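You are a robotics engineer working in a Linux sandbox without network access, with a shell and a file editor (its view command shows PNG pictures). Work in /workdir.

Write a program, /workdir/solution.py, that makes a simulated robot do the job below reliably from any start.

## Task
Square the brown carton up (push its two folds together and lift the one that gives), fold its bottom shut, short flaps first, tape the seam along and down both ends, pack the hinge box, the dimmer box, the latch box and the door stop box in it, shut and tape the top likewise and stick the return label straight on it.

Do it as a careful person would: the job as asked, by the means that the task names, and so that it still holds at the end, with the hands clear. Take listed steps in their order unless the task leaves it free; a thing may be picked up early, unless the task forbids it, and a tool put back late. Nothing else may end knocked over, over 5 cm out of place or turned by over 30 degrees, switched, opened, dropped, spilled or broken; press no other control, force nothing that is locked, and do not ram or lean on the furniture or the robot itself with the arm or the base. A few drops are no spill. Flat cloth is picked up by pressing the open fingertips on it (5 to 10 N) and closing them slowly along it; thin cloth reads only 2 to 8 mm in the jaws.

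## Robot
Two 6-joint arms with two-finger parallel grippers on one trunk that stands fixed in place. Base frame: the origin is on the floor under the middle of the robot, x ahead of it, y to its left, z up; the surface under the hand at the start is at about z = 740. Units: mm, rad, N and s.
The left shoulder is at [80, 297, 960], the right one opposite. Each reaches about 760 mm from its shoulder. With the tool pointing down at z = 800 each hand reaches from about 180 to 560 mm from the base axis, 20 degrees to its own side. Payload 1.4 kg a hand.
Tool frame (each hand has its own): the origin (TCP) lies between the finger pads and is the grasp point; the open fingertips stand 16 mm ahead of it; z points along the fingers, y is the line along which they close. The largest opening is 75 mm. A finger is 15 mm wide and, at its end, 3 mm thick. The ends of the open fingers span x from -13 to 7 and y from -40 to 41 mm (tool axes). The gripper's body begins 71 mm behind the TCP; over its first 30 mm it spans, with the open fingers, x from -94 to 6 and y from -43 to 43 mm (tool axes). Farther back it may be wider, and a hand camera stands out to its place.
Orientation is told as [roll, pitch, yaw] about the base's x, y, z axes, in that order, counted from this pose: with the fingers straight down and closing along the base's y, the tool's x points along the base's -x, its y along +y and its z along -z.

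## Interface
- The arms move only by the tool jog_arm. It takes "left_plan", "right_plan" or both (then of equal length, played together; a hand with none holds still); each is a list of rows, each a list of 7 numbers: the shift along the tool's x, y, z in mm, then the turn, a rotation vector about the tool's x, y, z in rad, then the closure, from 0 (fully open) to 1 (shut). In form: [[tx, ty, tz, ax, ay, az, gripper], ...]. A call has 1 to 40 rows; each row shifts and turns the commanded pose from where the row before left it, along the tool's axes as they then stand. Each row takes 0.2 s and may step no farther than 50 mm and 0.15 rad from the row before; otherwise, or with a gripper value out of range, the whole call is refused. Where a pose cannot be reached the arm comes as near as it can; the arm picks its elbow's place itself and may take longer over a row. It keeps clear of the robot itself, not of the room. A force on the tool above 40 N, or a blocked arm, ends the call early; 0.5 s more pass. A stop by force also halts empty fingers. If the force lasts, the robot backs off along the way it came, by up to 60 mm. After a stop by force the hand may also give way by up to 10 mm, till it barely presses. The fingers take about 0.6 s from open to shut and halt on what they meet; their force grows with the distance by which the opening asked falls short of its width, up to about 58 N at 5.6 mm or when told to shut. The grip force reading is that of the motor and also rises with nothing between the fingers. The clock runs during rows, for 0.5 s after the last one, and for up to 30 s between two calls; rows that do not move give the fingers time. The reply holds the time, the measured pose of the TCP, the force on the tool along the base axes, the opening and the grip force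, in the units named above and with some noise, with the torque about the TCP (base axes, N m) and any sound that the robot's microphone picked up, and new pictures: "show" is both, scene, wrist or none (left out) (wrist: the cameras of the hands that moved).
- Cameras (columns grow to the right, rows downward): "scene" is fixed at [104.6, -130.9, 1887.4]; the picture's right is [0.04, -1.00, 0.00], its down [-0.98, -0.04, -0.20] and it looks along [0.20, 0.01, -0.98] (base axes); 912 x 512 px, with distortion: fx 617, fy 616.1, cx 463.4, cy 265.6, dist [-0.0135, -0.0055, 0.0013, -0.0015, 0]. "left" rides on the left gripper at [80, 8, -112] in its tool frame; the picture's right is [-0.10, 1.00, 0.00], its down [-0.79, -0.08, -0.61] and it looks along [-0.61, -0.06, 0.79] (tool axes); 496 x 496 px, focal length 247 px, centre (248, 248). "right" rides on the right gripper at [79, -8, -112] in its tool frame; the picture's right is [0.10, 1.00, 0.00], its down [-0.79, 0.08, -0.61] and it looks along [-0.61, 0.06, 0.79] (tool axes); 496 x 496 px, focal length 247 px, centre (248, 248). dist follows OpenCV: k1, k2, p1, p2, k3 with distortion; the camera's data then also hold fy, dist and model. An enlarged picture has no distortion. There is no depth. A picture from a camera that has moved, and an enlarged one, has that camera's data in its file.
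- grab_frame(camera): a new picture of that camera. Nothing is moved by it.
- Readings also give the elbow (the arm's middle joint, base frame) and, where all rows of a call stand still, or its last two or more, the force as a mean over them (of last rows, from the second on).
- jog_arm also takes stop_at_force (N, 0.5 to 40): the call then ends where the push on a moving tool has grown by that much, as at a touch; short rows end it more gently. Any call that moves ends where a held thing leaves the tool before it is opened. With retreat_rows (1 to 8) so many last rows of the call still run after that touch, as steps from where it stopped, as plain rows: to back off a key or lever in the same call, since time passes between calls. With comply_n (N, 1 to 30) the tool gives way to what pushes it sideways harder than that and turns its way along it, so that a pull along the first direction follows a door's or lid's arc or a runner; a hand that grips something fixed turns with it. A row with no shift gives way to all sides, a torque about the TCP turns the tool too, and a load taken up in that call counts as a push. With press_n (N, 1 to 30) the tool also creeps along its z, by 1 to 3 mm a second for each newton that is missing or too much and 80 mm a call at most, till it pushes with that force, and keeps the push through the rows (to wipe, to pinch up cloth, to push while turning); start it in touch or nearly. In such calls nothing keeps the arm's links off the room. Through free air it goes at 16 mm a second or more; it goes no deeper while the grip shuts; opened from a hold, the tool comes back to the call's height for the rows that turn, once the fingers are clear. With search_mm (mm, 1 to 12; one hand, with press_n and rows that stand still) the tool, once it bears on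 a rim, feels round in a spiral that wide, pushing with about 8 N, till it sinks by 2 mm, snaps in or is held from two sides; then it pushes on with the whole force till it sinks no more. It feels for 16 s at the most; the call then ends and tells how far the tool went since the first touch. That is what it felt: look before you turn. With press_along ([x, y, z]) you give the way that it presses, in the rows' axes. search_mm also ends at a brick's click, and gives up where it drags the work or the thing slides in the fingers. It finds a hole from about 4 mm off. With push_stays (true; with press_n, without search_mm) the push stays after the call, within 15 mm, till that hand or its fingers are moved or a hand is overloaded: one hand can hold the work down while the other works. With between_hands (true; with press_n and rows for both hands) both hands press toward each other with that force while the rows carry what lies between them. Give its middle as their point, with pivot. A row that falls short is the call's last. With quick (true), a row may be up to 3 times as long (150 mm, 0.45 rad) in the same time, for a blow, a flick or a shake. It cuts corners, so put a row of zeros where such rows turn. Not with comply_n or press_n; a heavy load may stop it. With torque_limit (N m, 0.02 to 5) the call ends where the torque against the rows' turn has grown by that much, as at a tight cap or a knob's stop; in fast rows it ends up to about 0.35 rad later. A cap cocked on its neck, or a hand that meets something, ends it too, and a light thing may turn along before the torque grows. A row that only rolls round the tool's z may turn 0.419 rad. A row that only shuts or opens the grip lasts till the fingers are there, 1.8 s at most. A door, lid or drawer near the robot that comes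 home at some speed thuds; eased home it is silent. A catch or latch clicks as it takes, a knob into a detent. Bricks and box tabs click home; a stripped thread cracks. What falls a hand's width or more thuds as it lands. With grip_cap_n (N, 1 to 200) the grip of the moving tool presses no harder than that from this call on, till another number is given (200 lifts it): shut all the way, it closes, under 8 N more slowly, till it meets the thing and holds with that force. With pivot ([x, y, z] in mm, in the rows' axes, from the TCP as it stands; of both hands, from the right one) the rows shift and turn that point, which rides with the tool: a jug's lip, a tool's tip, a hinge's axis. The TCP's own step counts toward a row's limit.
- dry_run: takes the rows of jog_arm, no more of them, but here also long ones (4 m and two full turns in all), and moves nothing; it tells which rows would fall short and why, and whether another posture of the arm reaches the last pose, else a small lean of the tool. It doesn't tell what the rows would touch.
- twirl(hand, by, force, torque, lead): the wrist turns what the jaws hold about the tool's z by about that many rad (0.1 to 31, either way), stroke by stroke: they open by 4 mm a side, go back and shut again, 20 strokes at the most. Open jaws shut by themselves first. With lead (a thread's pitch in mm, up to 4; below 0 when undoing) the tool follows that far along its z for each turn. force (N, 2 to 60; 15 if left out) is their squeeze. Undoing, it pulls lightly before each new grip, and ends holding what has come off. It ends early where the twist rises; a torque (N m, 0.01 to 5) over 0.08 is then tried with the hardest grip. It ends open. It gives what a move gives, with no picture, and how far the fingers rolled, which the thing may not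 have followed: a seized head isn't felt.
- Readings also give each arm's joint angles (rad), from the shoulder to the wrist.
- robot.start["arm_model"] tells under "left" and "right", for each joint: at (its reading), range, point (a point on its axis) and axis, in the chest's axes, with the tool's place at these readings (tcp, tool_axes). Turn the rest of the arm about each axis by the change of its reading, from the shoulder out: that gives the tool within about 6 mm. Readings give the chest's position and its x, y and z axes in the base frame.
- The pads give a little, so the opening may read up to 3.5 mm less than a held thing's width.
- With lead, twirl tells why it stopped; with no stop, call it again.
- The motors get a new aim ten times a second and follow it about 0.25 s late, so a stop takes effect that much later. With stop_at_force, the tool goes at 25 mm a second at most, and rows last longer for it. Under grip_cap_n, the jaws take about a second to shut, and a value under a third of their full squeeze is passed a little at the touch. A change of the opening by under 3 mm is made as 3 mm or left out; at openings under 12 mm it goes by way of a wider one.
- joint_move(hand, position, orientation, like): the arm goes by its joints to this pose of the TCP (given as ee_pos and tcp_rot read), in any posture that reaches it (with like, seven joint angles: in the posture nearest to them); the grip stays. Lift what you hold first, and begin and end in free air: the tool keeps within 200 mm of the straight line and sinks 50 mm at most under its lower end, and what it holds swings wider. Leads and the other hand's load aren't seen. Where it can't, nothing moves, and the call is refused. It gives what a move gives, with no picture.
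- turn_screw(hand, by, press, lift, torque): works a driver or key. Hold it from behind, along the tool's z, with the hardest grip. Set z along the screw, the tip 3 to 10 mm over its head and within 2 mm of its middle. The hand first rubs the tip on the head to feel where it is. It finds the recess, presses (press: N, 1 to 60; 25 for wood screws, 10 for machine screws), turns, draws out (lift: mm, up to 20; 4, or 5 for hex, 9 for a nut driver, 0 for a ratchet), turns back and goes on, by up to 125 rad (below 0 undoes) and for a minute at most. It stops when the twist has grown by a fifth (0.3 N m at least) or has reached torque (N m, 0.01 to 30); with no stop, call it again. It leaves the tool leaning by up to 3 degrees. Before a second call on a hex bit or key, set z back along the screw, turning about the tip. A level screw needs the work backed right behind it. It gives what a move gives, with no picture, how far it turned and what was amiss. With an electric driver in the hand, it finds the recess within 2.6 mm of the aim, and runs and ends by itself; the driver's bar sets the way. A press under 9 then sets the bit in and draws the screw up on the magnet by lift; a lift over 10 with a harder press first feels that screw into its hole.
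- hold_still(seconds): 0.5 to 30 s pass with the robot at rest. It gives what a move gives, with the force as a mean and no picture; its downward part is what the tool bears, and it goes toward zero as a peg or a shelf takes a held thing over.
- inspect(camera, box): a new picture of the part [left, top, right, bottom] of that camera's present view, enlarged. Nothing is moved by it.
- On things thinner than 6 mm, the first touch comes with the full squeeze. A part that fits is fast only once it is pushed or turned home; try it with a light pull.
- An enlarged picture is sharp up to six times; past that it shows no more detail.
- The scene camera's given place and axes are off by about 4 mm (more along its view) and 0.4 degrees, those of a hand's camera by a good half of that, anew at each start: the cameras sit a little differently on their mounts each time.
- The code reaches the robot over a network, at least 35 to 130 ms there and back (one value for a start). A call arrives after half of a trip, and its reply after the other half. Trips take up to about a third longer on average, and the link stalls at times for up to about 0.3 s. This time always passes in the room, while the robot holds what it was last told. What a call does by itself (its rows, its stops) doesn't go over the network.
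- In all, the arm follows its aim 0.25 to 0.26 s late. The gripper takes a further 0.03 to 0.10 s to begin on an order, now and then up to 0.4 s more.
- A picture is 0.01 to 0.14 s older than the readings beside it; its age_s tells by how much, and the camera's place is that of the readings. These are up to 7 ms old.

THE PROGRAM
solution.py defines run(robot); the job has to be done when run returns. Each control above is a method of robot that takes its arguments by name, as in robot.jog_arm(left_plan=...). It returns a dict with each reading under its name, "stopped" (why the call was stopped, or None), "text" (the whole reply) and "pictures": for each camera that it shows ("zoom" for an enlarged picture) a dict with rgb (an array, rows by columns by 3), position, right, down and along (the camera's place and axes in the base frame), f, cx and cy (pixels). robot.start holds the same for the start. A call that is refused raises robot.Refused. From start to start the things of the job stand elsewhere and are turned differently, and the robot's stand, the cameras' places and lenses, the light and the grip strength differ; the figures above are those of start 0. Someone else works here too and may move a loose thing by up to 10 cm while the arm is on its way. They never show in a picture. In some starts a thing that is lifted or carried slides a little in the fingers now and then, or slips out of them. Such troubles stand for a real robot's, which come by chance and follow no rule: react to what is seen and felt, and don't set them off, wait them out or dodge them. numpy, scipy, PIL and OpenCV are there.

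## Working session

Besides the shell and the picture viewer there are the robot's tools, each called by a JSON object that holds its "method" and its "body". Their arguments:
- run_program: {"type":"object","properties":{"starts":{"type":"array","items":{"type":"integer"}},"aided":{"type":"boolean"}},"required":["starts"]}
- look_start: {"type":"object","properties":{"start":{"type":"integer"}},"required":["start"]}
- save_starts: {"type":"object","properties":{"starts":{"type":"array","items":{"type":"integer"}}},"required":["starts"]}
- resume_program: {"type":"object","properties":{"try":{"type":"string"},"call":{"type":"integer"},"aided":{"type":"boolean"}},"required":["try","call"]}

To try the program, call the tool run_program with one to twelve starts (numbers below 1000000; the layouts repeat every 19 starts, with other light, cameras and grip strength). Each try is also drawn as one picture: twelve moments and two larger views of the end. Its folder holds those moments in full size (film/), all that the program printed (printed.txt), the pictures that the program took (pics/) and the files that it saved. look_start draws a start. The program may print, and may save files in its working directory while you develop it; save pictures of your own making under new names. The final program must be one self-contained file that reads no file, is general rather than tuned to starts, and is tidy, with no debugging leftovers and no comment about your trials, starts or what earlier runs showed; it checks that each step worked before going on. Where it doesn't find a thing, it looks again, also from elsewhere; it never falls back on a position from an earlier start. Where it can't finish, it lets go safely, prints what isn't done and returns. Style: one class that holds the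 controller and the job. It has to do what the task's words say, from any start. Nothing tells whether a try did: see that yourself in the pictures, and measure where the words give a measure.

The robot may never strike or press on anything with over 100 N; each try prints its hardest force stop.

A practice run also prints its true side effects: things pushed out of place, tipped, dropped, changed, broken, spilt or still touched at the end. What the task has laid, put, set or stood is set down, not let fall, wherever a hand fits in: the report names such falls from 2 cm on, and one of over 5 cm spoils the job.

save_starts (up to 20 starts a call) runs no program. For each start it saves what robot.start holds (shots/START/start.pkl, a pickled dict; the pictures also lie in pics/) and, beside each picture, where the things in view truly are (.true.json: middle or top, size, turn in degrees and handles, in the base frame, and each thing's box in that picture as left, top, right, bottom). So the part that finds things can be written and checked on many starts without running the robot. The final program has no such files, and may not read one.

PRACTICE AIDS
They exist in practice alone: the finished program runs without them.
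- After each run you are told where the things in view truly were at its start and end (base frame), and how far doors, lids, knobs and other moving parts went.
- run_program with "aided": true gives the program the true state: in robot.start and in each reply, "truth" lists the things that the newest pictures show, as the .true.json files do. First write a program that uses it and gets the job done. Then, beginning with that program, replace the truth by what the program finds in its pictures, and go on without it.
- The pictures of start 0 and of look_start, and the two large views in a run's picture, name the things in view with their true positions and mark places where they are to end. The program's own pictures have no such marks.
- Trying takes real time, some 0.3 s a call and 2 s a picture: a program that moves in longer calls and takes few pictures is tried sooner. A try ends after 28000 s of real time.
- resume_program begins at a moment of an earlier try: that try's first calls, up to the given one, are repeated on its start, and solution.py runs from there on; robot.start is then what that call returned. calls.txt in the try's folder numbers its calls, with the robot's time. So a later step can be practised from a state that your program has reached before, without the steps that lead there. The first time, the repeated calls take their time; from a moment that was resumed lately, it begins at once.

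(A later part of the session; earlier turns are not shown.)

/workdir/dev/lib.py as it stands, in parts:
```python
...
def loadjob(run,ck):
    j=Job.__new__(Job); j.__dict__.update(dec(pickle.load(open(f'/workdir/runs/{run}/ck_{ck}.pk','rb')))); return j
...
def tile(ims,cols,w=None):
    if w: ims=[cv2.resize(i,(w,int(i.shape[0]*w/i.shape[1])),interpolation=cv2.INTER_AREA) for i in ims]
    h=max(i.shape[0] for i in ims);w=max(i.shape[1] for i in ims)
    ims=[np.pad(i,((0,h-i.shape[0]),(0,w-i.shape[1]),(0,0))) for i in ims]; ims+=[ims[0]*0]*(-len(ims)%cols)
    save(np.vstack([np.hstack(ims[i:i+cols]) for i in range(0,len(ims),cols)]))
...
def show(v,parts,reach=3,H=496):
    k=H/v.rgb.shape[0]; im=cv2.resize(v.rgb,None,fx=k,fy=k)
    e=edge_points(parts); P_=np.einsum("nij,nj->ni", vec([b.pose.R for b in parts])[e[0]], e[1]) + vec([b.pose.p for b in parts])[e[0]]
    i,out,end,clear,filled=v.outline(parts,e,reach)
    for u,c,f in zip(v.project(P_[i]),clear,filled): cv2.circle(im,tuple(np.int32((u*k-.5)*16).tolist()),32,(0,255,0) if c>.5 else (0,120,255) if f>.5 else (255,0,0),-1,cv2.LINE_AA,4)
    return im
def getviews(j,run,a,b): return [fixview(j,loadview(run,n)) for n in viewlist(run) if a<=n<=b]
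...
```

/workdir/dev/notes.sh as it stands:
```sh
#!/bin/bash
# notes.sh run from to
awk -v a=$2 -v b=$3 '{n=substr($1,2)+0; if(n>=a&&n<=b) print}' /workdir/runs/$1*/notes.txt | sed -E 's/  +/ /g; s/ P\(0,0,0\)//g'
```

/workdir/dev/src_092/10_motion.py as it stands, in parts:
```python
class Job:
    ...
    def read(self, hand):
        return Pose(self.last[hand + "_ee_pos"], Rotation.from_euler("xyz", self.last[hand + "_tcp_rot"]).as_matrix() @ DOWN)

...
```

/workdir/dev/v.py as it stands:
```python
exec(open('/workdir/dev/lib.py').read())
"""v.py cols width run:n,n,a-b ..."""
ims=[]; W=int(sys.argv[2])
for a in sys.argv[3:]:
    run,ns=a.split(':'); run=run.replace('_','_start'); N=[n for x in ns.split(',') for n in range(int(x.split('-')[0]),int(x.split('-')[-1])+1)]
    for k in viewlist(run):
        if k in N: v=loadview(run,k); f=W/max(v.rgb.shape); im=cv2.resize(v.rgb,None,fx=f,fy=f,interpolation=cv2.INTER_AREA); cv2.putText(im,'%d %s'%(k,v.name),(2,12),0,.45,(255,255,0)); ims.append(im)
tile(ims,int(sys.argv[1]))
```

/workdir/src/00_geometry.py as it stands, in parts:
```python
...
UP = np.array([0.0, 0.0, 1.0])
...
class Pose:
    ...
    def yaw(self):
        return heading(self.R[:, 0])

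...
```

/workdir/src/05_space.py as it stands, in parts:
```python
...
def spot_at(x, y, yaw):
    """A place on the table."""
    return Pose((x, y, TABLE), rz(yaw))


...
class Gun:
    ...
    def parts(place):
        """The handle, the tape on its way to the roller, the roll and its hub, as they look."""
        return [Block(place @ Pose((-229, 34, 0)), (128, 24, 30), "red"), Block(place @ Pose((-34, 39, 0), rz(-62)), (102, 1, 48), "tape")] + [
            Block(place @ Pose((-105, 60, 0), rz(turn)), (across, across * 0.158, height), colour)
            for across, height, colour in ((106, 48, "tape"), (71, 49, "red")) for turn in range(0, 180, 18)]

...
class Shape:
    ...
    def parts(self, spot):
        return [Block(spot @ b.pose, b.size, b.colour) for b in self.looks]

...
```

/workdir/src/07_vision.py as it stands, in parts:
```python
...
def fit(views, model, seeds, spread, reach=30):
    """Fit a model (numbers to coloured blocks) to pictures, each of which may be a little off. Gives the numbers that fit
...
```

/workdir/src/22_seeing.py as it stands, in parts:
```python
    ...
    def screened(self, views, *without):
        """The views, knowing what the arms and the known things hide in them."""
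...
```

{"method": "run_program", "body": {"starts": [18,37,50,53], "aided": true}}

```text
start 18: the program ran to its end; ended at 434 s after 260 calls; force stops 1, the hardest at 47 N; side effects: none; picture: runs/098_start18/film.png
truly, at the start (base frame, mm): brown carton middle [276.0, -171.0, 742.0], turned -133.0 degrees; hinge box middle [347.0, 65.0, 754.0], turned -134.0 degrees; brown carton inside top [243.0, -140.0, 828.0], turned -133.0 degrees; dimmer box middle [461.0, -278.0, 759.0], turned -146.0 degrees; latch box middle [417.0, 6.0, 756.0], turned -101.0 degrees; door stop box middle [578.0, -145.0, 757.0], turned 43.0 degrees; return label middle [-12.0, -621.0, 815.0], turned -133.0 degrees; brown carton back top flap middle [228.0, -359.0, 752.0], turned to 0.0 degrees (shut 90.0, open 0.0); brown carton front top flap middle [344.0, -235.0, 742.0], turned to 0.0 degrees (shut 90.0, open 0.0); brown carton left top flap middle [365.0, -207.0, 749.0], turned to 0.0 degrees (shut 90.0, open 0.0); brown carton back wall middle [159.0, -295.0, 752.0], turned to 178.0 degrees (shut 90.0, open 0.0); brown carton left wall middle [300.0, -145.0, 749.0], turned to 2.0 degrees (shut 90.0, open 0.0); leaflet middle [475.0, -476.0, 873.0], turned -133.0 degrees; brown carton back bottom flap middle [91.0, -230.0, 752.0], turned to 0.0 degrees (shut 90.0, open 0.0); brown carton front bottom flap middle [208.0, -107.0, 742.0], turned to 0.0 degrees (shut 90.0, open 0.0); brown carton left bottom flap middle [235.0, -84.0, 749.0], turned to 0.0 degrees (shut 90.0, open 0.0)
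truly, at the end (base frame, mm): brown carton middle [423.0, 6.0, 742.0], turned -98.0 degrees; hinge box middle [138.0, -732.0, 754.0], turned 99.0 degrees; dimmer box middle [231.0, -642.0, 759.0], turned 115.0 degrees; latch box middle [227.0, -805.0, 756.0], turned 67.0 degrees; door stop box middle [590.0, -204.0, 757.0], turned 51.0 degrees; return label middle [-12.0, -621.0, 815.0], turned -133.0 degrees; red tape gun middle [21.0, -468.0, 769.0], turned -41.0 degrees; brown carton left bottom flap middle [349.0, 120.0, 827.0], turned to 0.0 degrees (shut 90.0, open 0.0); label feeder middle [7.0, -639.0, 777.0], turned -133.0 degrees; brown carton left wall middle [438.0, 107.0, 827.0], turned to 76.0 degrees (shut 90.0, open 0.0); brown carton back bottom flap middle [325.0, -20.0, 910.0], turned to 0.0 degrees (shut 90.0, open 0.0); brown carton left top flap middle [527.0, 94.0, 827.0], turned to 0.1 degrees (shut 90.0, open 0.0); brown carton back wall middle [418.0, -34.0, 910.0], turned to 104.0 degrees (shut 90.0, open 0.0); brown carton front bottom flap middle [331.0, 20.0, 742.0], turned to 0.2 degrees (shut 90.0, open 0.0); brown carton back top flap middle [510.0, -48.0, 910.0], turned to 0.4 degrees (shut 90.0, open 0.0); brown carton right bottom flap middle [314.0, -121.0, 826.0], turned to -0.0 degrees (shut 90.0, open 0.0)
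truly, parts that move: brown carton back top flap turns from 90 (shut) to 0 (open) degrees: 0 at the start, 0 to 0.6 on the way, 0.4 at the end; brown carton front top flap turns from 90 (shut) to 0 (open) degrees: 0 at the start, 0 to 0.2 on the way, 0.1 at the end; brown carton left top flap turns from 90 (shut) to 0 (open) degrees: 0 at the start, 0 to 0.1 on the way, 0.1 at the end; brown carton back wall turns from 90 (shut) to 0 (open) degrees: 178 at the start, 47.8 to 178 on the way, 104 at the end; brown carton left wall turns from 90 (shut) to 0 (open) degrees: 2 at the start, 2 to 132.2 on the way, 76 at the end; brown carton back bottom flap turns from 90 (shut) to 0 (open) degrees: 0 at the start, 0 to 0 on the way, 0 at the end; brown carton front bottom flap turns from 90 (shut) to 0 (open) degrees: 0 at the start, 0 to 0.2 on the way, 0.2 at the end; brown carton left bottom flap turns from 90 (shut) to 0 (open) degrees: 0 at the start, 0 to 0 on the way, 0 at the end
  search #66 dimmer box True sc76 (-29,-11,-3)
  search #90 hinge box True sc73 (-33,-10,-3)
  search #112 latch box True sc84 (-38,-13,-2)
  held #125 door stop box [-1.   0.2 -9.7  0.1 -1.5 -0.2] 80.7
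!! grasp 8 -4
  search #244 gun True sc36 (-211,131,-6)
  gun moved 362.4 #244
!! grasp 1 -19
  [245] SHORT , approached as far as the arm can: row 9 (row 9: the arm would meet the robot's body; short by 9.0 mm and 0.052 rad)
right joints allow a t
While moving the tape gun, the right arm was stopped on its way.
!! grasp 1 -19
  [249] SHORT , approached as far as the arm can: row 2 (row 2: the arm would meet the robot's body; short by 28.0 mm and 0.087 rad)
right joints allow a 
While moving the tape gun, the right arm was stopped on its way.
!! grasp 1 -19
  [253] STOP stopped in row 2 (right hand): the force on the tool passed its limit at 47 N (the reading
  [253] SHORT , approached as far as the arm can: row 2 (row 2: the arm would meet the robot's body; short by 30.0 mm and 0.035 rad)
right joints allow a 
  [254] a hand met too much resistance
While moving the tape gun, a hand met too much resistance.
!! grasp 1 -19
  [258] SHORT , approached as far as the arm can: row 3 (row 3: the arm would meet the robot's body; short by 28.0 mm and 0.017 rad)
right joints allow a 
While moving the tape gun, the right arm was stopped on its way.
FAILED in stand #260 Failed('moving the tape gun did not succeed') [('move_gun', 1890), ('repeat', 1383)]

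start 37: the program ran to its end; ended at 436 s after 256 calls; force stops 0; side effects: none; picture: runs/098_start37/film.png
truly, at the start (base frame, mm): hinge box middle [347.0, 65.0, 754.0], turned -134.0 degrees; brown carton inside top [243.0, -140.0, 828.0], turned -133.0 degrees; dimmer box middle [461.0, -278.0, 759.0], turned -146.0 degrees; latch box middle [417.0, 6.0, 756.0], turned -101.0 degrees; door stop box middle [578.0, -145.0, 757.0], turned 43.0 degrees; return label middle [-12.0, -621.0, 815.0], turned -133.0 degrees; brown carton left top flap middle [365.0, -207.0, 749.0], turned to 0.0 degrees (shut 90.0, open 0.0); brown carton front top flap middle [344.0, -235.0, 742.0], turned to 0.0 degrees (shut 90.0, open 0.0); leaflet middle [475.0, -476.0, 873.0], turned -133.0 degrees; brown carton back top flap middle [228.0, -359.0, 752.0], turned to 0.0 degrees (shut 90.0, open 0.0); brown carton left wall middle [300.0, -145.0, 749.0], turned to 2.0 degrees (shut 90.0, open 0.0); brown carton back wall middle [159.0, -295.0, 752.0], turned to 178.0 degrees (shut 90.0, open 0.0); brown carton left bottom flap middle [235.0, -84.0, 749.0], turned to 0.0 degrees (shut 90.0, open 0.0); brown carton front bottom flap middle [208.0, -107.0, 742.0], turned to 0.0 degrees (shut 90.0, open 0.0); brown carton back bottom flap middle [91.0, -230.0, 752.0], turned to 0.0 degrees (shut 90.0, open 0.0); red tape gun middle [21.0, -468.0, 769.0], turned -41.0 degrees
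truly, at the end (base frame, mm): brown carton middle [435.0, 8.0, 742.0], turned -102.0 degrees; hinge box middle [140.0, -732.0, 754.0], turned 99.0 degrees; dimmer box middle [233.0, -642.0, 759.0], turned 115.0 degrees; latch box middle [250.0, -764.0, 756.0], turned -170.0 degrees; door stop box middle [588.0, -202.0, 757.0], turned 51.0 degrees; return label middle [-12.0, -621.0, 815.0], turned -133.0 degrees; red tape gun middle [21.0, -468.0, 769.0], turned -41.0 degrees; brown carton left bottom flap middle [369.0, 130.0, 827.0], turned to -0.0 degrees (shut 90.0, open 0.0); label feeder middle [7.0, -639.0, 777.0], turned -133.0 degrees; brown carton left wall middle [457.0, 111.0, 827.0], turned to 78.5 degrees (shut 90.0, open 0.0); brown carton back bottom flap middle [336.0, -5.0, 912.0], turned to 0.0 degrees (shut 90.0, open 0.0); brown carton back wall middle [428.0, -25.0, 912.0], turned to 101.5 degrees (shut 90.0, open 0.0); brown carton left top flap middle [545.0, 92.0, 827.0], turned to -0.0 degrees (shut 90.0, open 0.0); brown carton front bottom flap middle [343.0, 28.0, 742.0], turned to 0.7 degrees (shut 90.0, open 0.0); brown carton back top flap middle [520.0, -44.0, 912.0], turned to 0.3 degrees (shut 90.0, open 0.0); brown carton right bottom flap middle [318.0, -108.0, 826.0], turned to -0.0 degrees (shut 90.0, open 0.0)
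truly, parts that move: brown carton left top flap turns from 90 (shut) to 0 (open) degrees: 0 at the start, 0 to 0 on the way, -0 at the end; brown carton front top flap turns from 90 (shut) to 0 (open) degrees: 0 at the start, 0 to 0.1 on the way, 0.1 at the end; brown carton back top flap turns from 90 (shut) to 0 (open) degrees: 0 at the start, 0 to 0.6 on the way, 0.3 at the end; brown carton left wall turns from 90 (shut) to 0 (open) degrees: 2 at the start, 2 to 133.8 on the way, 78.5 at the end; brown carton back wall turns from 90 (shut) to 0 (open) degrees: 178 at the start, 46.2 to 178 on the way, 101.5 at the end; brown carton left bottom flap turns from 90 (shut) to 0 (open) degrees: 0 at the start, 0 to 0 on the way, -0 at the end; brown carton front bottom flap turns from 90 (shut) to 0 (open) degrees: 0 at the start, 0 to 0.7 on the way, 0.7 at the end; brown carton back bottom flap turns from 90 (shut) to 0 (open) degrees: 0 at the start, 0 to 0 on the way, 0 at the end
  search #66 dimmer box True sc85 (-31,-13,-2)
  search #89 hinge box True sc63 (-35,-11,-2)
  search #110 latch box True sc80 (-35,-11,-2)
  held #122 door stop box [-1.   0.3 -9.5  0.  -1.  -0.3] 84.7
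!! grasp 8 -5
  search #241 gun True sc32 (-212,125,-5)
  gun moved 358.2 #241
!! grasp 1 -17
  [242] SHORT , approached as far as the arm can: row 10 (row 10: the arm would meet the robot's body; short by 15.0 mm and 0.087 rad)
right joints allow 
While moving the tape gun, the right arm was stopped on its way.
!! grasp 1 -17
  [246] SHORT , approached as far as the arm can: row 2 (row 2: the arm would meet the robot's body; short by 28.0 mm and 0.105 rad)
right joints allow a 
While moving the tape gun, the right arm was stopped on its way.
!! grasp 1 -17
  [250] SHORT , approached as far as the arm can: row 2 (row 2: the arm would meet the robot's body; short by 30.0 mm and 0.052 rad)
right joints allow a 
While moving the tape gun, the right arm was stopped on its way.
!! grasp 1 -17
  [254] SHORT , approached as far as the arm can: row 2 (row 2: the arm would meet the robot's body; short by 8.0 mm and 0.0 rad)
right joints allow a tur
While moving the tape gun, the right arm was stopped on its way.
FAILED in stand #256 Failed('moving the tape gun did not succeed') [('move_gun', 1890), ('repeat', 1383)]

start 50: the program ran to its end; ended at 1066 s after 836 calls; force stops 0; side effects: none; picture: runs/098_start50/film.png
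truly, at the start (base frame, mm): brown carton middle [405.0, 134.0, 742.0], turned -94.0 degrees; hinge box middle [249.0, 319.0, 754.0], turned -92.0 degrees; brown carton inside top [360.0, 137.0, 828.0], turned -94.0 degrees; dimmer box middle [340.0, 334.0, 759.0], turned -106.0 degrees; latch box middle [455.0, 304.0, 756.0], turned -171.0 degrees; door stop box middle [622.0, 338.0, 757.0], turned 82.0 degrees; return label middle [547.0, -427.0, 815.0], turned -80.0 degrees; brown carton back bottom flap middle [300.0, -29.0, 752.0], turned to 0.0 degrees (shut 90.0, open 0.0); brown carton back wall middle [393.0, -36.0, 752.0], turned to 178.0 degrees (shut 90.0, open 0.0); brown carton left bottom flap middle [318.0, 175.0, 749.0], turned to 0.0 degrees (shut 90.0, open 0.0); brown carton front bottom flap middle [311.0, 140.0, 742.0], turned to 0.0 degrees (shut 90.0, open 0.0); brown carton left wall middle [407.0, 169.0, 749.0], turned to 2.0 degrees (shut 90.0, open 0.0); brown carton back top flap middle [487.0, -42.0, 752.0], turned to 0.0 degrees (shut 90.0, open 0.0); brown carton left top flap middle [497.0, 163.0, 749.0], turned to 0.0 degrees (shut 90.0, open 0.0); brown carton front top flap middle [499.0, 127.0, 742.0], turned to 0.0 degrees (shut 90.0, open 0.0); red tape gun middle [473.0, -257.0, 769.0], turned -1.0 degrees
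truly, at the end (base frame, mm): brown carton middle [441.0, 64.0, 792.0], turned 7.0 degrees; return label middle [457.0, -68.0, 845.0], turned -83.0 degrees; brown carton back top flap middle [458.0, -65.0, 843.0], turned to 90.2 degrees (shut 90.0, open 0.0); brown carton left top flap middle [374.0, -31.0, 839.0], turned to 89.9 degrees (shut 90.0, open 0.0); brown carton back wall middle [463.0, -108.0, 792.0], turned to 90.8 degrees (shut 90.0, open 0.0); red tape gun middle [476.0, -258.0, 769.0], turned -1.0 degrees; brown carton left wall middle [331.0, -37.0, 792.0], turned to 89.2 degrees (shut 90.0, open 0.0); brown carton front top flap middle [446.0, 21.0, 843.0], turned to 90.2 degrees (shut 90.0, open 0.0); brown carton right top flap middle [530.0, -14.0, 839.0], turned to 90.0 degrees (shut 90.0, open 0.0); brown carton left bottom flap middle [374.0, -31.0, 745.0], turned to 89.7 degrees (shut 90.0, open 0.0); label feeder middle [573.0, -422.0, 777.0], turned -80.0 degrees; brown carton front bottom flap middle [446.0, 21.0, 742.0], turned to 90.0 degrees (shut 90.0, open 0.0); brown carton right wall middle [573.0, -8.0, 792.0], turned to 89.2 degrees (shut 90.0, open 0.0)
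truly, parts that move: brown carton back bottom flap turns from 90 (shut) to 0 (open) degrees: 0 at the start, -16.4 to 90.3 on the way, 90 at the end; brown carton back wall turns from 90 (shut) to 0 (open) degrees: 178 at the start, 45 to 178 on the way, 90.8 at the end; brown carton left bottom flap turns from 90 (shut) to 0 (open) degrees: 0 at the start, 0 to 138.3 on the way, 89.7 at the end; brown carton front bottom flap turns from 90 (shut) to 0 (open) degrees: 0 at the start, -25 to 90.3 on the way, 90 at the end; brown carton left wall turns from 90 (shut) to 0 (open) degrees: 2 at the start, 2 to 135 on the way, 89.2 at the end; brown carton back top flap turns from 90 (shut) to 0 (open) degrees: 0 at the start, -17.9 to 90.3 on the way, 90.2 at the end; brown carton left top flap turns from 90 (shut) to 0 (open) degrees: 0 at the start, -1 to 125.1 on the way, 89.9 at the end; brown carton front top flap turns from 90 (shut) to 0 (open) degrees: 0 at the start, -16.5 to 90.3 on the way, 90.2 at the end
  [45] STOP stopped in row 4 (left hand): the held thing left the tool; the commanded pose is now the 
  [46] the latch box slipped out
While making room, the latch box slipped out.
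  latch box moved 122.1 #54
  held #671 gun [-1.8  0.1 -9.6 -1.1 11.3  0. ] 63.2
  gun moved 9.1 #738
DONE label #836

start 53: the program ran to its end; ended at 1133 s after 868 calls; force stops 0; side effects: none; picture: runs/098_start53/film.png
truly, at the start (base frame, mm): hinge box middle [397.0, 365.0, 754.0], turned -91.0 degrees; brown carton inside top [461.0, 145.0, 828.0], turned -90.0 degrees; dimmer box middle [484.0, 365.0, 759.0], turned -92.0 degrees; latch box middle [571.0, 364.0, 756.0], turned -88.0 degrees; door stop box middle [715.0, 397.0, 757.0], turned 93.0 degrees; return label middle [603.0, -381.0, 815.0], turned -90.0 degrees; brown carton back bottom flap middle [411.0, -25.0, 752.0], turned to 0.0 degrees (shut 90.0, open 0.0); brown carton right bottom flap middle [415.0, -60.0, 745.0], turned to -0.0 degrees (shut 90.0, open 0.0); brown carton back wall middle [505.0, -25.0, 752.0], turned to 178.0 degrees (shut 90.0, open 0.0); brown carton right wall middle [505.0, -61.0, 745.0], turned to 2.0 degrees (shut 90.0, open 0.0); brown carton front bottom flap middle [412.0, 145.0, 742.0], turned to 0.0 degrees (shut 90.0, open 0.0); brown carton left bottom flap middle [416.0, 180.0, 749.0], turned to 0.0 degrees (shut 90.0, open 0.0); brown carton left wall middle [506.0, 180.0, 749.0], turned to 2.0 degrees (shut 90.0, open 0.0); brown carton back top flap middle [599.0, -26.0, 752.0], turned to 0.0 degrees (shut 90.0, open 0.0); brown carton right top flap middle [595.0, -61.0, 745.0], turned to -0.0 degrees (shut 90.0, open 0.0); red tape gun middle [523.0, -246.0, 769.0], turned 2.0 degrees
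truly, at the end (base frame, mm): brown carton middle [479.0, 66.0, 792.0], turned 7.0 degrees; return label middle [493.0, -64.0, 845.0], turned -83.0 degrees; brown carton left top flap middle [412.0, -29.0, 839.0], turned to 90.0 degrees (shut 90.0, open 0.0); brown carton left wall middle [369.0, -35.0, 792.0], turned to 89.1 degrees (shut 90.0, open 0.0); brown carton back top flap middle [497.0, -63.0, 843.0], turned to 90.2 degrees (shut 90.0, open 0.0); brown carton back wall middle [502.0, -106.0, 792.0], turned to 90.9 degrees (shut 90.0, open 0.0); brown carton front top flap middle [484.0, 23.0, 843.0], turned to 90.2 degrees (shut 90.0, open 0.0); brown carton left bottom flap middle [412.0, -29.0, 745.0], turned to 89.7 degrees (shut 90.0, open 0.0); red tape gun middle [527.0, -247.0, 769.0], turned 2.0 degrees; brown carton right top flap middle [568.0, -11.0, 839.0], turned to 90.0 degrees (shut 90.0, open 0.0); brown carton right wall middle [611.0, -6.0, 792.0], turned to 89.1 degrees (shut 90.0, open 0.0); label feeder middle [629.0, -381.0, 777.0], turned -90.0 degrees
truly, parts that move: brown carton back bottom flap turns from 90 (shut) to 0 (open) degrees: 0 at the start, -17.9 to 90.3 on the way, 90 at the end; brown carton right bottom flap turns from 90 (shut) to 0 (open) degrees: -0 at the start, -0.4 to 137.1 on the way, 89.7 at the end; brown carton back wall turns from 90 (shut) to 0 (open) degrees: 178 at the start, 45 to 178 on the way, 90.9 at the end; brown carton right wall turns from 90 (shut) to 0 (open) degrees: 2 at the start, 2 to 135 on the way, 89.1 at the end; brown carton front bottom flap turns from 90 (shut) to 0 (open) degrees: 0 at the start, -22.3 to 90.3 on the way, 90 at the end; brown carton left bottom flap turns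 from 90 (shut) to 0 (open) degrees: 0 at the start, 0 to 141.9 on the way, 89.7 at the end; brown carton left wall turns from 90 (shut) to 0 (open) degrees: 2 at the start, 2 to 135 on the way, 89.1 at the end; brown carton back top flap turns from 90 (shut) to 0 (open) degrees: 0 at the start, -23 to 90.3 on the way, 90.2 at the end
# right a short flap [18] -1 (0.0s)
  !! room right -2.6 call 348
  door stop box moved 11.9 #513
  gun moved 11.2 #751
  [771] STOP stopped in row 6 (right hand): the held thing left the tool; the commanded pose is now the
  [772] the gun slipped out
While moving the tape gun, the gun slipped out.
  gun moved 11.3 #777
DONE label #868
```

```bash
cd /workdir && dev/notes.sh 098_start18 222 245 | cut -c1-150; python3 dev/v.py 6 310 098_18:226-244; cat src/50_taping.py
```

```text
#225 bend 110 |l e(2,-3,-1) w75 |r e(-6,0,-6) P(0,1,-4) w40
#226 bend 117 |l e(2,-3,-1) w75 |r e(-4,-1,-5) P(0,0,-2) w40
#227 bend 124 |l e(2,-3,-1) w75 |r e(0,-2,-2) P(0,0,-1) w40
#228 bend 131 |l e(2,-3,-1) w75 |r e(2,-2,2) w40
#229 bend 136 |l e(2,-3,-1) w75 |r e(2,-1,2) P(0,0,-1) w40
#230 bend 137 |l e(2,-3,-1) w75 |r e(1,1,1) P(0,1,-2) w40
#236 carton 0 [422.5 -11.1 -10.3 75.9] 77.8 |l e(2,-3,-1) w75 |r e(1,0,-3) w75
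#236 carton 0 [421.6 -4.5 -9.5 39.2] 17.0 |l e(2,-3,-1) w75 |r e(1,0,-3) w75
#236 carton 0 [421.6 -10.1 -10.4 73.1] 62.2 |l e(2,-3,-1) w75 |r e(1,0,-3) w75
#236 carton 0 [420.7 -7.4 -9.2 29.6] 26.8 |l e(2,-3,-1) w75 |r e(1,0,-3) w75
#236 carton #236 (422,-11,-10) sq75 sc26 err(2,-18,-2,0) (0,0,0,0) (0,0,0,0)
#236 STAGE sq |l e(2,-3,-1) w75 |r e(1,0,-3) w75 lw=76 (423,6,742) -98.0
#237 rest [ 340. -300. 740.] 40.0 15.0 |l e(2,-3,-1) w75 |r e(1,0,-3) w75
#237 grasp 8 -4.5 |l e(2,-3,-1) w75 |r e(1,0,-3) w75
#241 search gun 0 [ 41.6 -486.6 -44.3] 19.2 |l e(2,-3,-1) w75 |r e(-1,0,5) w55
#244 search gun 160 [-152.7 -348.4 132.7] 36.2 |l e(2,-3,-1) w75 |r e(-1,0,5) w55
#244 grasp 1 -18.6 |l e(2,-3,-1) w75 |r e(-1,0,5) w55

    # ---- the tape gun

    def gun_room(self, grasp, *spots):
        """How much room the right hand has to grip the gun on these spots."""
        return min(self.way_up("right", spot @ grasp, 55, self.blocks("gun") + self.shape["gun"].blocks(spot))[1] for spot in spots)

    def move_gun(self, spot):
        def step():
            if not self.carried["right"]:
                grasp, room = self.best((Gun.LYING @ grasp for grasp in Gun.GRASPS),
                                        lambda grasp, _: self.gun_room(grasp, self.spots["gun"], spot) - 12 * abs(grasp.R[2, 1]), -1)
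                self.note("grasp", min(range(42), key=lambda k: (Gun.LYING @ Gun.GRASPS[k]).off(grasp, 99)), room)
                self.need(room > -20, "the tape gun is out of reach")
                if not self.take("right", "gun", grasp):
                    return
            self.set_down("right", spot)
            self.find("gun")

        self.repeat(step, lambda: self.spots["gun"].off(spot, 120) < 28 and not self.carried["right"], "moving the tape gun", ["right"])

    def gun_rest(self):
        """A place where the gun lies turned so that the hand can grip it both ways round."""
        blocks = self.blocks("table", "gun") + self.lane

        def rating(spot, beat):
            place = spot @ Gun.LYING
            worst = min(self.on_table(spot.p) - 30, self.on_table(place.p), *[distance(placed(place + up * UP, Gun.BALLS), blocks) - 6 for up in (0, 45)])
            way = [spot @ grasp + up * UP for grasp in (Gun.BACKHAND, Gun.FOREHAND) for up in (0, 75)] if worst > beat else []
            return min(worst, self.rate("right", way, blocks, 55, beat=beat))

        places = [spot_at(x, y, yaw) for x, y, yaw in
                  sorted(product(range(220, 640, 20), range(-620, -150, 20), range(-110, 131, 10)), key=lambda o: np.hypot(o[0] - 350, o[1] + 300))]
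        place, room = self.best(places, rating, 14)
        self.note("rest", place.p, place.yaw(), room)
        self.need(room > 0, "there is no room to turn the tape gun")
        return place

    def plan_stroke(self, carton, hold, blocks):
        """The gun's tilt down the last wall, the left hand's pose that steadies the carton meanwhile, and their rating."""
        hold = Gun.LYING.inv() @ hold
        kept, self.held["right"] = self.held["right"], placed(hold.inv(), Gun.BALLS)
        found = []
        for tilt in (52, 46, 60, 70):
            way = [carton @ Pose((0, y, z), Gun.upright(t)) @ hold for y, z, t in ((-150, 10, 5), (-135, 70, 5), (142, 70, tilt), (142, 12, tilt))]
            other = np.vstack([self.balls("right", pose, 20) for pose in way[2:]])
            poses = (tip_at(carton(66, y, Carton.HALF[2] + 3), pointing(bearing, dip, roll))
                     for dip, roll, y, bearing in product((48, 36, 26), (0, -45, -90), (20, 70, -30), (-85, -100, -70)))
            steady, rating = self.best(poses, lambda p, beat: self.rate("left", [p], blocks, 0, other, beat=beat), 15)
            found.append((tilt, steady, min(rating, self.rate("right", way, blocks, 20))))
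            if found[-1][2] >= 15:
                break
        self.held["right"] = kept
        return max(found, key=lambda plan: plan[2])

    def find_seam(self):
        """Measure the shut carton, and set it true by the dark line between its flaps."""
        views = self.views_of(self.carton.pose.p, 260)
        self.find_carton(views)
        lines = vec([[(x, y, self.carton.height + Carton.HALF[2]) for y in range(-110, 111, 4)] for x in (-5, 0, 5)])

        def turned(x, turn):
            return self.carton.spot @ Pose((x + 94 * sin(turn), 0, 0), rz(turn))

        def darkness(change, _):
            pixels, seen = views[0].sees(turned(*change)(lines))
            shade = np.log(views[0].sample(pixels, views[0].rgb).mean(2) + 8.0)
            return np.mean(seen.all(0) * np.clip(shade[::2].min(0) - shade[1], 0, 0.5))

        (x, turn), dark = self.best(product(range(-14, 15), np.arange(-7, 7.5, 0.5)), darkness, 1)
        self.note("seam", x, turn, 100 * dark)
        if dark > 0.06:
            self.put_carton(self.carton.moved(turned(x / 3, turn)))

    def gun_on(self, carton, y, z, tilt):
        """The right hand's pose that holds the gun upright with its roller on the seam's plane."""
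        return carton @ Pose((0, y, z), Gun.upright(tilt)) @ Gun.LYING.inv() @ self.hold["right"]

    def fetch_gun(self):
        """Lift the gun clear of the things round it and bring it, upright, to the carton's right end."""
        if self.gun_room(Gun.BACKHAND, self.spots["gun"]) < -3:
            self.move_gun(self.rest)
        if self.take("right", "gun", Gun.BACKHAND):
            self.find_seam()
            self.need(self.go("right", self.raised("right", 90)), "the gun slipped out")
            self.travel("right", self.gun_on(self.carton.pose, -156, 20, 5))
            self.find_held("right")

    def tape(self):
        """Draw the gun up the right end, along the seam and down the left end, while the left hand holds the carton."""
        carton = self.carton.pose
        holder = [self.resting("left"), 18.0]
        last_tilt, steady, _ = self.plan_stroke(carton, self.hold["right"], self.blocks("carton"))
        wall, top = Carton.HALF[1] + Gun.ROLLER - 4, Carton.HALF[2] + Gun.ROLLER

        def roll(y, z, tilt, ahead=0.0, up=0.0, free=None):
            force, self.point["right"] = carton.R @ vec(0, ahead, up), self.hold["right"].inv()(Gun.LYING.p)
            hold = holder[0].pushing(-holder[1] * UP - force * (0.5, 0.5, 0), holder[0](0, 0, 16))
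            self.need(self.firm(right=self.gun_on(carton, y, z, tilt).pushing(force, carton(0, y, z)), left=hold, cap=6,
                                free={"left": UP, **({"right": carton.R[:, free]} if free else {})}), "the tape gun was stopped")
            reached = carton.inv()(self.at("right")(self.point["right"]))
            self.note("roll", y, z, reached)
            self.need(norm(reached - (0, max(y, reached[1]), z)) < 34, "the tape gun was held back")
            return reached

        def along_wall(end, tilt, first, *heights):
            """If no tape is heard to run, the roller is off the seam's line, and it is tried a little to either side."""
            nonlocal carton
            for turn in (0, 4, -8):
                carton = carton @ Pose((-end * 94 * sin(turn), 0, 0), rz(turn))
                steps, heard = [(gap, first, force) for gap, force in ((9, 0), (5, 0), (1, 2), (0, 5), (0, 6.5))], ""
                for gap, z, force in steps + [(0, z, 6) for z in heights]:
                    roll(end * (wall + gap), z, tilt, -end * force, -0.8 * end * (z != first), force and 1)
                    heard += self.last["text"]
                if re.search(r"heard:.*\brip", heard):
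                    return
                self.note("silent", turn)
                roll(end * (wall + 9), heights[-1], tilt)
            raise Failed("the tape did not stick")

        roll(-wall - 18, 6, 5)
        along_wall(-1, 5, 6, 15, 24, 33, 39)
        for z, force in ((42, 5), (43, 1.5), (54, 0.5), (66, 0)):
            roll(-wall, z, 5, force, 1, force and 1)
        any(roll(3 - wall, top + 6, 5, 0, 1)[2] > top + 2 for _ in range(4))
        roll(13 - wall, top + 5, 10)
        for n in range(8):  # the roller may stick at the edge and then jump ahead
            passed = roll(-113, top + 2, 15, 0.4 * n)[1]
            if passed > -117:
                break
        for y, force in ((-113, 3), (-112, 7), (-98, 7), (-80, 7), (-60, 7), (-40, 7), (-20, 7), (0, 7)):
            passed = roll(np.clip(passed - 15, y, 0), top, 15, 0.1 * force, -force, 2)[1]
        self.ease("left")
        self.go("left", [holder[0], holder[0] + 35 * UP], speed=60)
        self.travel("left", steady + 30 * UP, 0)
        self.go("left", [steady, steady.pushing(-16 * UP, steady(0, 0, 16))], speed=60)
        holder[:] = self.resting("left"), 16.0
        for y in (0, 20, 40, 60, 80, 97, 108, 113):
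            roll(y, top, np.interp(y, (0, 97), (20, last_tilt)), 0.7, -7, 2)
        roll(114, top + 2, last_tilt)
        roll(wall + 5, top + 3, last_tilt)
        for gap in (12, 18, 24, 30):  # till roller and blade come clear of the edge
            roll(wall + gap, top - 8, last_tilt)
            if roll(wall + gap, 37, last_tilt)[2] < 41:
                break
        along_wall(1, last_tilt, 38, 31, 23, 15, 8)
        roll(wall + 6, 8, 30, -3, 0, 1)  # the blade comes onto the tape
        roll(wall + 20, 25, 40)
        self.ease()
        self.move(left=[steady, steady + 35 * UP], right=self.gun_on(carton, wall + 20, 90, 40), speed=80)
        self.point["right"] = vec(0, 0, 16)

    def taped(self):
        """Whether the flaps lie shut, with tape all along the seam and down both ends."""
        if self.see_carton().upper.min() < 85:
            return False
        carton, (_, wall, top) = self.carton.pose, Carton.HALF
        strips = [(UP, [(0, y, top) for y in range(-110, 111, 20)])] + [
            (carton.R[:, 1] * end, [(0, end * wall, z) for z in (42, 34, 26, 20)]) for end in (1, -1)]
        for hand, (facing, strip) in zip(HANDS, strips[1:]):
            self.watch(hand, carton(strip[0]), facing=facing)
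        views, bare = self.screened(self.views_of(carton.p, 200)), 0
        for facing, strip in strips:
            points, contrasts = carton(vec(strip)[:, None] + np.outer((-48, 48, -8, 8), (1, 0, 0))), [np.full(len(strip), np.nan)]
            for view, error in product(views, (-5, 0, 5)):
                shades = np.log(view.sample(view.project(points + error * facing), cv2.blur(view.rgb, (3, 3))) + 8.0)
                shades[~view.sees(points)[1] | (unit(view.pose.p - points) @ facing < 0.35)] = np.nan
                contrasts.append(np.fmax(*np.fmin.reduce(norm(shades[:, 2:, None] - shades[:, None, :2]), 2).T))
            self.note("tint", np.fmax.reduce(contrasts) * 100)
            bare += np.sum(np.fmax.reduce(contrasts) < 0.1)
        return bare < 2

    def seal(self):
        """Shut the upper flaps and tape them."""
        try:
            self.press_shut()
            self.repeat(self.fetch_gun, lambda: self.carried["right"], "fetching the tape gun", ["right"])
            self.tape()
        except Failed:
            self.carton, self.guesses = self.carton.sprung(), [self.carton] * int(self.carton.upper.min() > 85)
            raise
        self.guesses = [self.carton.sprung()]
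        self.move_gun(self.rest)
```

View /tmp/m.png

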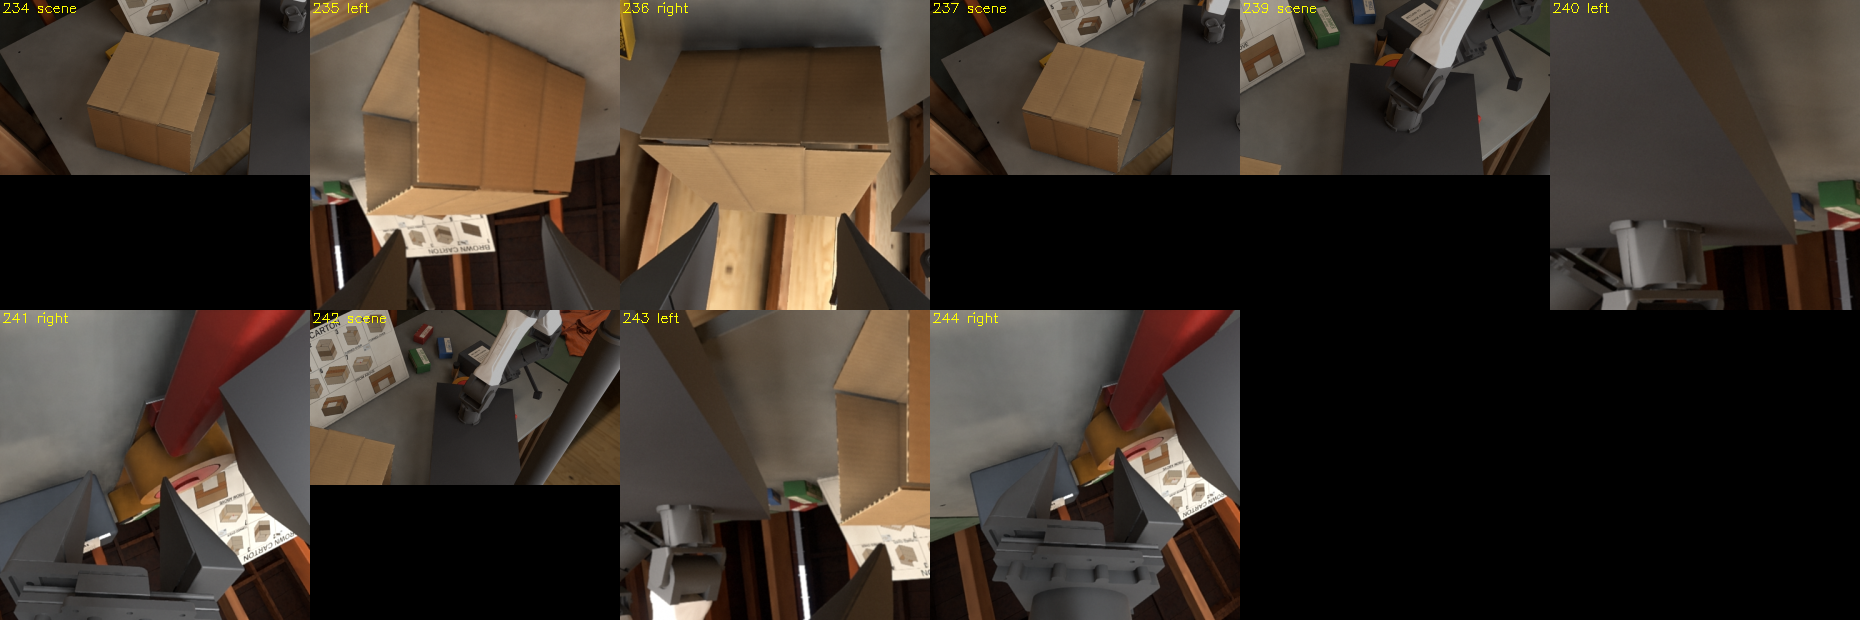

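```bash
cd /workdir && cat src/07_vision.py; ls runs/098_start18/ck*; cat > /tmp/a.py <<'E'
exec(open('/workdir/dev/lib.py').read())
r='098_start18'; j=loadjob(r,'sq'); j.note=lambda *a:print(*a)
V=j.screened(getviews(j,r,239,241),'gun'); S=j.shape['gun']; s0=j.spots['gun']; print(s0.p,s0.yaw())
ims=[show(V[2],S.parts(s0)),show(V[2],S.parts(spot_at(41.6,-486.6,-44.3)))]
x,sc=fit(V,lambda x:S.parts(spot_at(*x[:3])+x[3]*UP),[(*s0.p[:2],s0.yaw(),0)],(40,40,30,8),36); print(x,sc)
ims+=[show(V[2],S.parts(spot_at(*x[:3])+x[3]*UP))]
tile(ims,3)
E
python3 /tmp/a.py
```

```text
COLOURS = {"card": (30, 20, 0.21), "tape": (31, 12, 0.55), "red": (0, 16, 0.3), "yellow": (48, 12.5, 0.52), "green": (130, 45, 0.16),
           "blue": (220, 30, 0.25)}  # hue, its spread and least saturation, with the table's grey for white


def cast(origin, rays, blocks):
    """How far each ray runs to each block (9999 where it misses)."""
    R, half = vec([b.pose.R for b in blocks]), vec([b.size for b in blocks])[:, None] / 2
    start, pace = (origin - vec([b.pose.p for b in blocks]))[:, None] @ R, 1 / (rays @ R + 1e-12)
    enter, leave = (-start * pace - half * abs(pace)).max(2), (-start * pace + half * abs(pace)).min(2)
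    return np.where((enter < leave) & (enter > 0), enter, 9999)


def edge_points(parts):
    """Points along the edges of blocks: each one's block, its place in the block's axes and the edge's axis."""
    step = max(b.size.max() for b in parts) / 14
    found = []
    for n, axis in product(range(len(parts)), range(3)):
        count = round(parts[n].size[axis] / step)
        found += [np.r_[n, np.roll(((i + 0.5) / count - 0.5, a, b), axis) * parts[n].size, np.eye(3)[axis]]
                  for i, a, b in product(range(count), (-0.5, 0.5), (-0.5, 0.5))]
    found = vec(found)
    return found[:, 0].astype(int), found[:, 1:4], found[:, 4:]


class View:
    """A picture with the place and lens of its camera."""

    def __init__(self, name, picture):
        self.name, self.rgb = name, picture["rgb"]
        R = np.column_stack([picture[k] for k in ("right", "down", "along")])
        self.told = self.pose = Pose(picture["position"], Rotation.from_matrix(R).as_matrix())
        self.f = vec(picture["f"], picture.get("fy") or picture["f"])
        self.c = vec(picture["cx"], picture["cy"])
        self.dist = None if picture.get("dist") is None else vec(picture["dist"])
        self.size = vec(self.rgb.shape[1], self.rgb.shape[0])
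        self.hands = self.balls = self.grey = self.grid = self.arm_depth = self.depth = None
        self.maps, self.strain = {}, 0.5

    def project(self, points):
        """Pixels (from the picture's corner) of points; those behind the camera land far outside."""
        d = (np.asarray(points, float) - self.pose.p) @ self.pose.R
        depth = np.maximum(d[..., 2], 1e-3)
        x, y = np.clip(d[..., 0] / depth, -50, 50), np.clip(d[..., 1] / depth, -50, 50)
        if self.dist is not None:
            k1, k2, p1, p2, k3 = self.dist
            r2 = np.minimum(x * x + y * y, 2.0)
            k = 1 + r2 * (k1 + r2 * (k2 + r2 * k3))
            x, y = x * k + 2 * p1 * x * y + p2 * (r2 + 2 * x * x), y * k + p1 * (r2 + 2 * y * y) + 2 * p2 * x * y
        return np.stack([x, y], -1) * self.f + self.c

    def rays(self, pixels):
        """Unit rays through pixels, in the camera's axes."""
        xy = (np.atleast_2d(pixels) - self.c) / self.f
        if self.dist is not None:
            xy = cv2.undistortPoints(xy[:, None], np.eye(3), self.dist)[:, 0]
        return unit(np.c_[xy, np.ones(len(xy))])

    def inside(self, pixels, border=2):
        return ((pixels > border) & (pixels < self.size - border)).all(-1)

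    def sample(self, pixels, image):
        uv = (pixels * image.shape[1] / self.size[0] - 0.5).astype(np.float32)
        return cv2.remap(image, uv[..., 0], uv[..., 1], cv2.INTER_LINEAR, borderMode=cv2.BORDER_REPLICATE)

    def screen(self, blocks):
        """Note how far the camera sees in each direction before the arms or these blocks are in the way."""
        if self.arm_depth is None:
            columns, rows = np.int32(self.size * 112 / self.size[1])
            self.grid = self.rays((np.mgrid[:rows, :columns][::-1].reshape(2, -1).T + 0.5) * self.size / (columns, rows)) @ self.pose.R.T
            balls = self.balls - np.r_[self.pose.p, -2]
            balls = balls[norm(balls[:, :3]) > balls[:, 3] + 25]
            ahead = self.grid @ balls[:, :3].T
            hit = ahead > np.sqrt(norm(balls[:, :3]) ** 2 - balls[:, 3] ** 2)
            self.arm_depth = np.where(hit, ahead - balls[:, 3], 9999).min(1).reshape(rows, columns)
        depth = np.minimum(self.arm_depth, cast(self.pose.p, self.grid, blocks).min(0).reshape(self.arm_depth.shape))
        self.depth = cv2.erode(np.float32(depth), np.ones((3, 3)))
        return self

    def sees(self, points):
        """The pixels of points (rows by columns of them), and which of them are in sight."""
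        pixels = self.project(points)
        return pixels, self.inside(pixels) & (self.sample(pixels, self.depth) > norm(points - self.pose.p) - 8)

    def likeness(self, colour):
        """How much each pixel is of a colour, from 0 to 1. Print in it, and a box's white panels, count with it."""
        if colour not in self.maps:
            hue, depth, light = cv2.split(cv2.cvtColor(np.float32(cv2.GaussianBlur(self.rgb, (0, 0), 0.7) / self.grey), cv2.COLOR_RGB2HSV))
            if colour == "white":
                like = ramp(light, 1.2, 1.6) * ramp(depth, 0.28, 0.14)
            else:
                middle, spread, least = COLOURS[colour]
                like = ramp(depth, least - 0.08, least + 0.08) * ramp(abs(wrap(hue - middle)), 1.2 * spread, 0.8 * spread) * ramp(light, 0.1, 0.22)
            like = np.float32(like)
            if colour not in ("card", "tape"):
                patches = cv2.findContours(np.uint8(like > 0.5), cv2.RETR_EXTERNAL, cv2.CHAIN_APPROX_SIMPLE)[0]
                filled = np.zeros_like(like)
                for patch in patches:
                    cv2.fillPoly(filled, [patch if colour == "white" else cv2.convexHull(patch)], 1)
                like = np.maximum(like, cv2.erode(filled, np.ones((3, 3))))
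            if colour not in ("card", "tape", "white"):
                white = self.likeness("white") * cv2.resize(np.float32(self.arm_depth > 9000), like.shape[::-1])
                both = cv2.morphologyEx(np.maximum(like, white), cv2.MORPH_CLOSE, np.ones((5, 5)))
                patch = cv2.connectedComponents(np.uint8(both > 0.5))[1]
                share = np.bincount(patch.ravel(), like.ravel()) / (np.bincount(patch.ravel()) + 1)
                like = np.maximum(like, 0.8 * both * (share[patch] > 0.3))
            self.maps[colour] = like
        return self.maps[colour]

    def outline(self, parts, edges, reach):
        """Hold the outline of coloured blocks against the picture. For each edge point on it: the point's number, the way
        outward, how far that way the colour ends (mm), how clearly it does, and how much colour lies within the point."""
        owner, local, along = edges
        R, middle = vec([b.pose.R for b in parts])[owner], vec([b.pose.p for b in parts])[owner]
        points = np.einsum("nij,nj->ni", R, local) + middle
        facing = (np.einsum("nji,nj->ni", R, self.pose.p - points) * local > 0) & (along == 0)
        k = np.flatnonzero((facing.sum(1) == 1) & self.sees(points[None])[1][0])
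        out = unit(np.cross(np.einsum("nij,nj->ni", R[k], along[k]), points[k] - self.pose.p))
        out *= np.sign(np.sum(out * (points[k] - middle[k]), 1))[:, None]
        colours = np.array([b.colour for b in parts] + [""])
        first = [np.vstack([cast(self.pose.p, unit(points[k] + mm * out - self.pose.p), parts), np.full(len(k), 9000)]).argmin(0) for mm in (-0.3, 3, 11)]
        own = colours[owner[k]]
        keep = (own != "") & (colours[first[0]] == own) & (colours[first[1]] != own) & (colours[first[2]] != own)
        k, out, own = k[keep], out[keep], own[keep]
        if not len(k):
            return k, out, *np.zeros((3, 0))
        steps = np.linspace(-1, 1, 20) * (reach + 2 * norm(points[k] - self.pose.p) / self.f[0])[:, None]
        pixels, seen = self.sees(points[k, None] + steps[..., None] * out[:, None])
        like = sum((own == colour)[:, None] * self.sample(pixels, self.likeness(colour)) for colour in set(own))
        gain = np.cumsum(seen * (like - 0.5), 1)
        top = gain[:, :-1].max(1)
        belief = np.exp(3 * (gain[:, :-1] - top[:, None]))
        clear, filled = ramp(np.minimum(top, top - gain[:, -1]), 0.2, 1.5), like[:, :5].mean(1)
        if reach < 10:  # where card meets its like, a step in shade tells the edge
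            shade = np.pad(np.log(self.sample(pixels, self.rgb) + 12.0), ((0, 0), (3, 3), (0, 0)), "edge")
            step = norm(sum(shade[:, 4 + i:23 + i] - shade[:, 3 - i:22 - i] for i in range(4))) / 4
            alike = (own == "card") & (clear < 0.5) & (filled > 0.5) & seen.all(1)
            belief[alike] = (step ** 6 + 1e-12)[alike]
            clear[alike] = np.maximum(clear, ramp(step.max(1), 0.12, 0.35))[alike]
        return k, out, np.sum(belief * (steps[:, 1:] + steps[:, :-1]), 1) / belief.sum(1) / 2, clear, filled


def fit(views, model, seeds, spread, reach=30):
    """Fit a model (numbers to coloured blocks) to pictures, each of which may be a little off. Gives the numbers that fit
    best, from the best of the seeds, and the share of the model's outline that the pictures bear out."""
    edges, count = edge_points(model(vec(seeds[0]))), len(spread)
    excuse = 0.7 * any(part.colour in ("card", "tape", "white") for part in model(vec(seeds[0])))  # these often meet their like

    def places(x):
        parts = model(x)
        return np.einsum("nij,nj->ni", vec([b.pose.R for b in parts])[edges[0]], edges[1]) + vec([b.pose.p for b in parts])[edges[0]]

    def improve(x, seed, reach):
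        parts, points = model(x[:count]), places(x[:count])
        slopes = np.stack([places(x[:count] + step) - points for step in np.eye(count) * 0.1], -1) * 10
        A, b, borne, total = np.diag(spread ** -2), (seed - x) / spread ** 2, 0.0, 0.1
        for n, view in enumerate(views):
            own = np.r_[:count, count + 3 * n + np.arange(3)]
            k, out, end, clear, filled = view.outline([Block(p.pose + x[own[-3:]], p.size, p.colour) for p in parts], edges, reach)
            far = norm(points[k] - view.pose.p)
            doubt = 0.8 + far * (0.5 / view.f[0] + (0.0012 if view.name == "scene" else 0.002))
            trust = clear / (1 + end ** 2 / (doubt ** 2 + reach ** 2 / 3))
            J, weight = np.c_[np.einsum("ni,nij->nj", out, slopes[k]), out], trust / doubt ** 2 / 4
            A[np.ix_(own, own)] += J.T * weight @ J
            b[own] += J.T @ (weight * end)
            borne += np.sum((trust + filled / 2 - 0.5) / doubt)
            total += np.sum((1 - excuse * filled * (1 - clear)) / doubt)
        return x + np.linalg.solve(A, b), seed, borne / (total + 2)

    spread = np.r_[spread, np.repeat([view.strain + norm(view.pose.p - places(vec(seeds[0])).mean(0)) / 280 for view in views], 3)]
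    tries = [(np.r_[seed, np.zeros(3 * len(views))],) * 3 for seed in seeds]
    for n, reach in enumerate([reach, *np.geomspace(reach, 3, 7)]):
        tries = sorted((improve(x, seed, reach) for x, seed, _ in tries), key=lambda t: -t[2])[:max(2, 96 >> n)]
    return tries[0][0][:count], tries[0][2]


runs/098_start18/ck_c138.pk
runs/098_start18/ck_c143.pk
runs/098_start18/ck_c165.pk
runs/098_start18/ck_c170.pk
runs/098_start18/ck_c198.pk
runs/098_start18/ck_c203.pk
runs/098_start18/ck_c233.pk
runs/098_start18/ck_cal.pk
runs/098_start18/ck_found.pk
runs/098_start18/ck_g055.pk
runs/098_start18/ck_g078.pk
runs/098_start18/ck_g101.pk
runs/098_start18/ck_g122.pk
runs/098_start18/ck_sq.pk
[  34.3 -493.2  740. ] -43.884008912601296
[  28.  -485.3  -45.3   10.4] 0.31464198543758315
```

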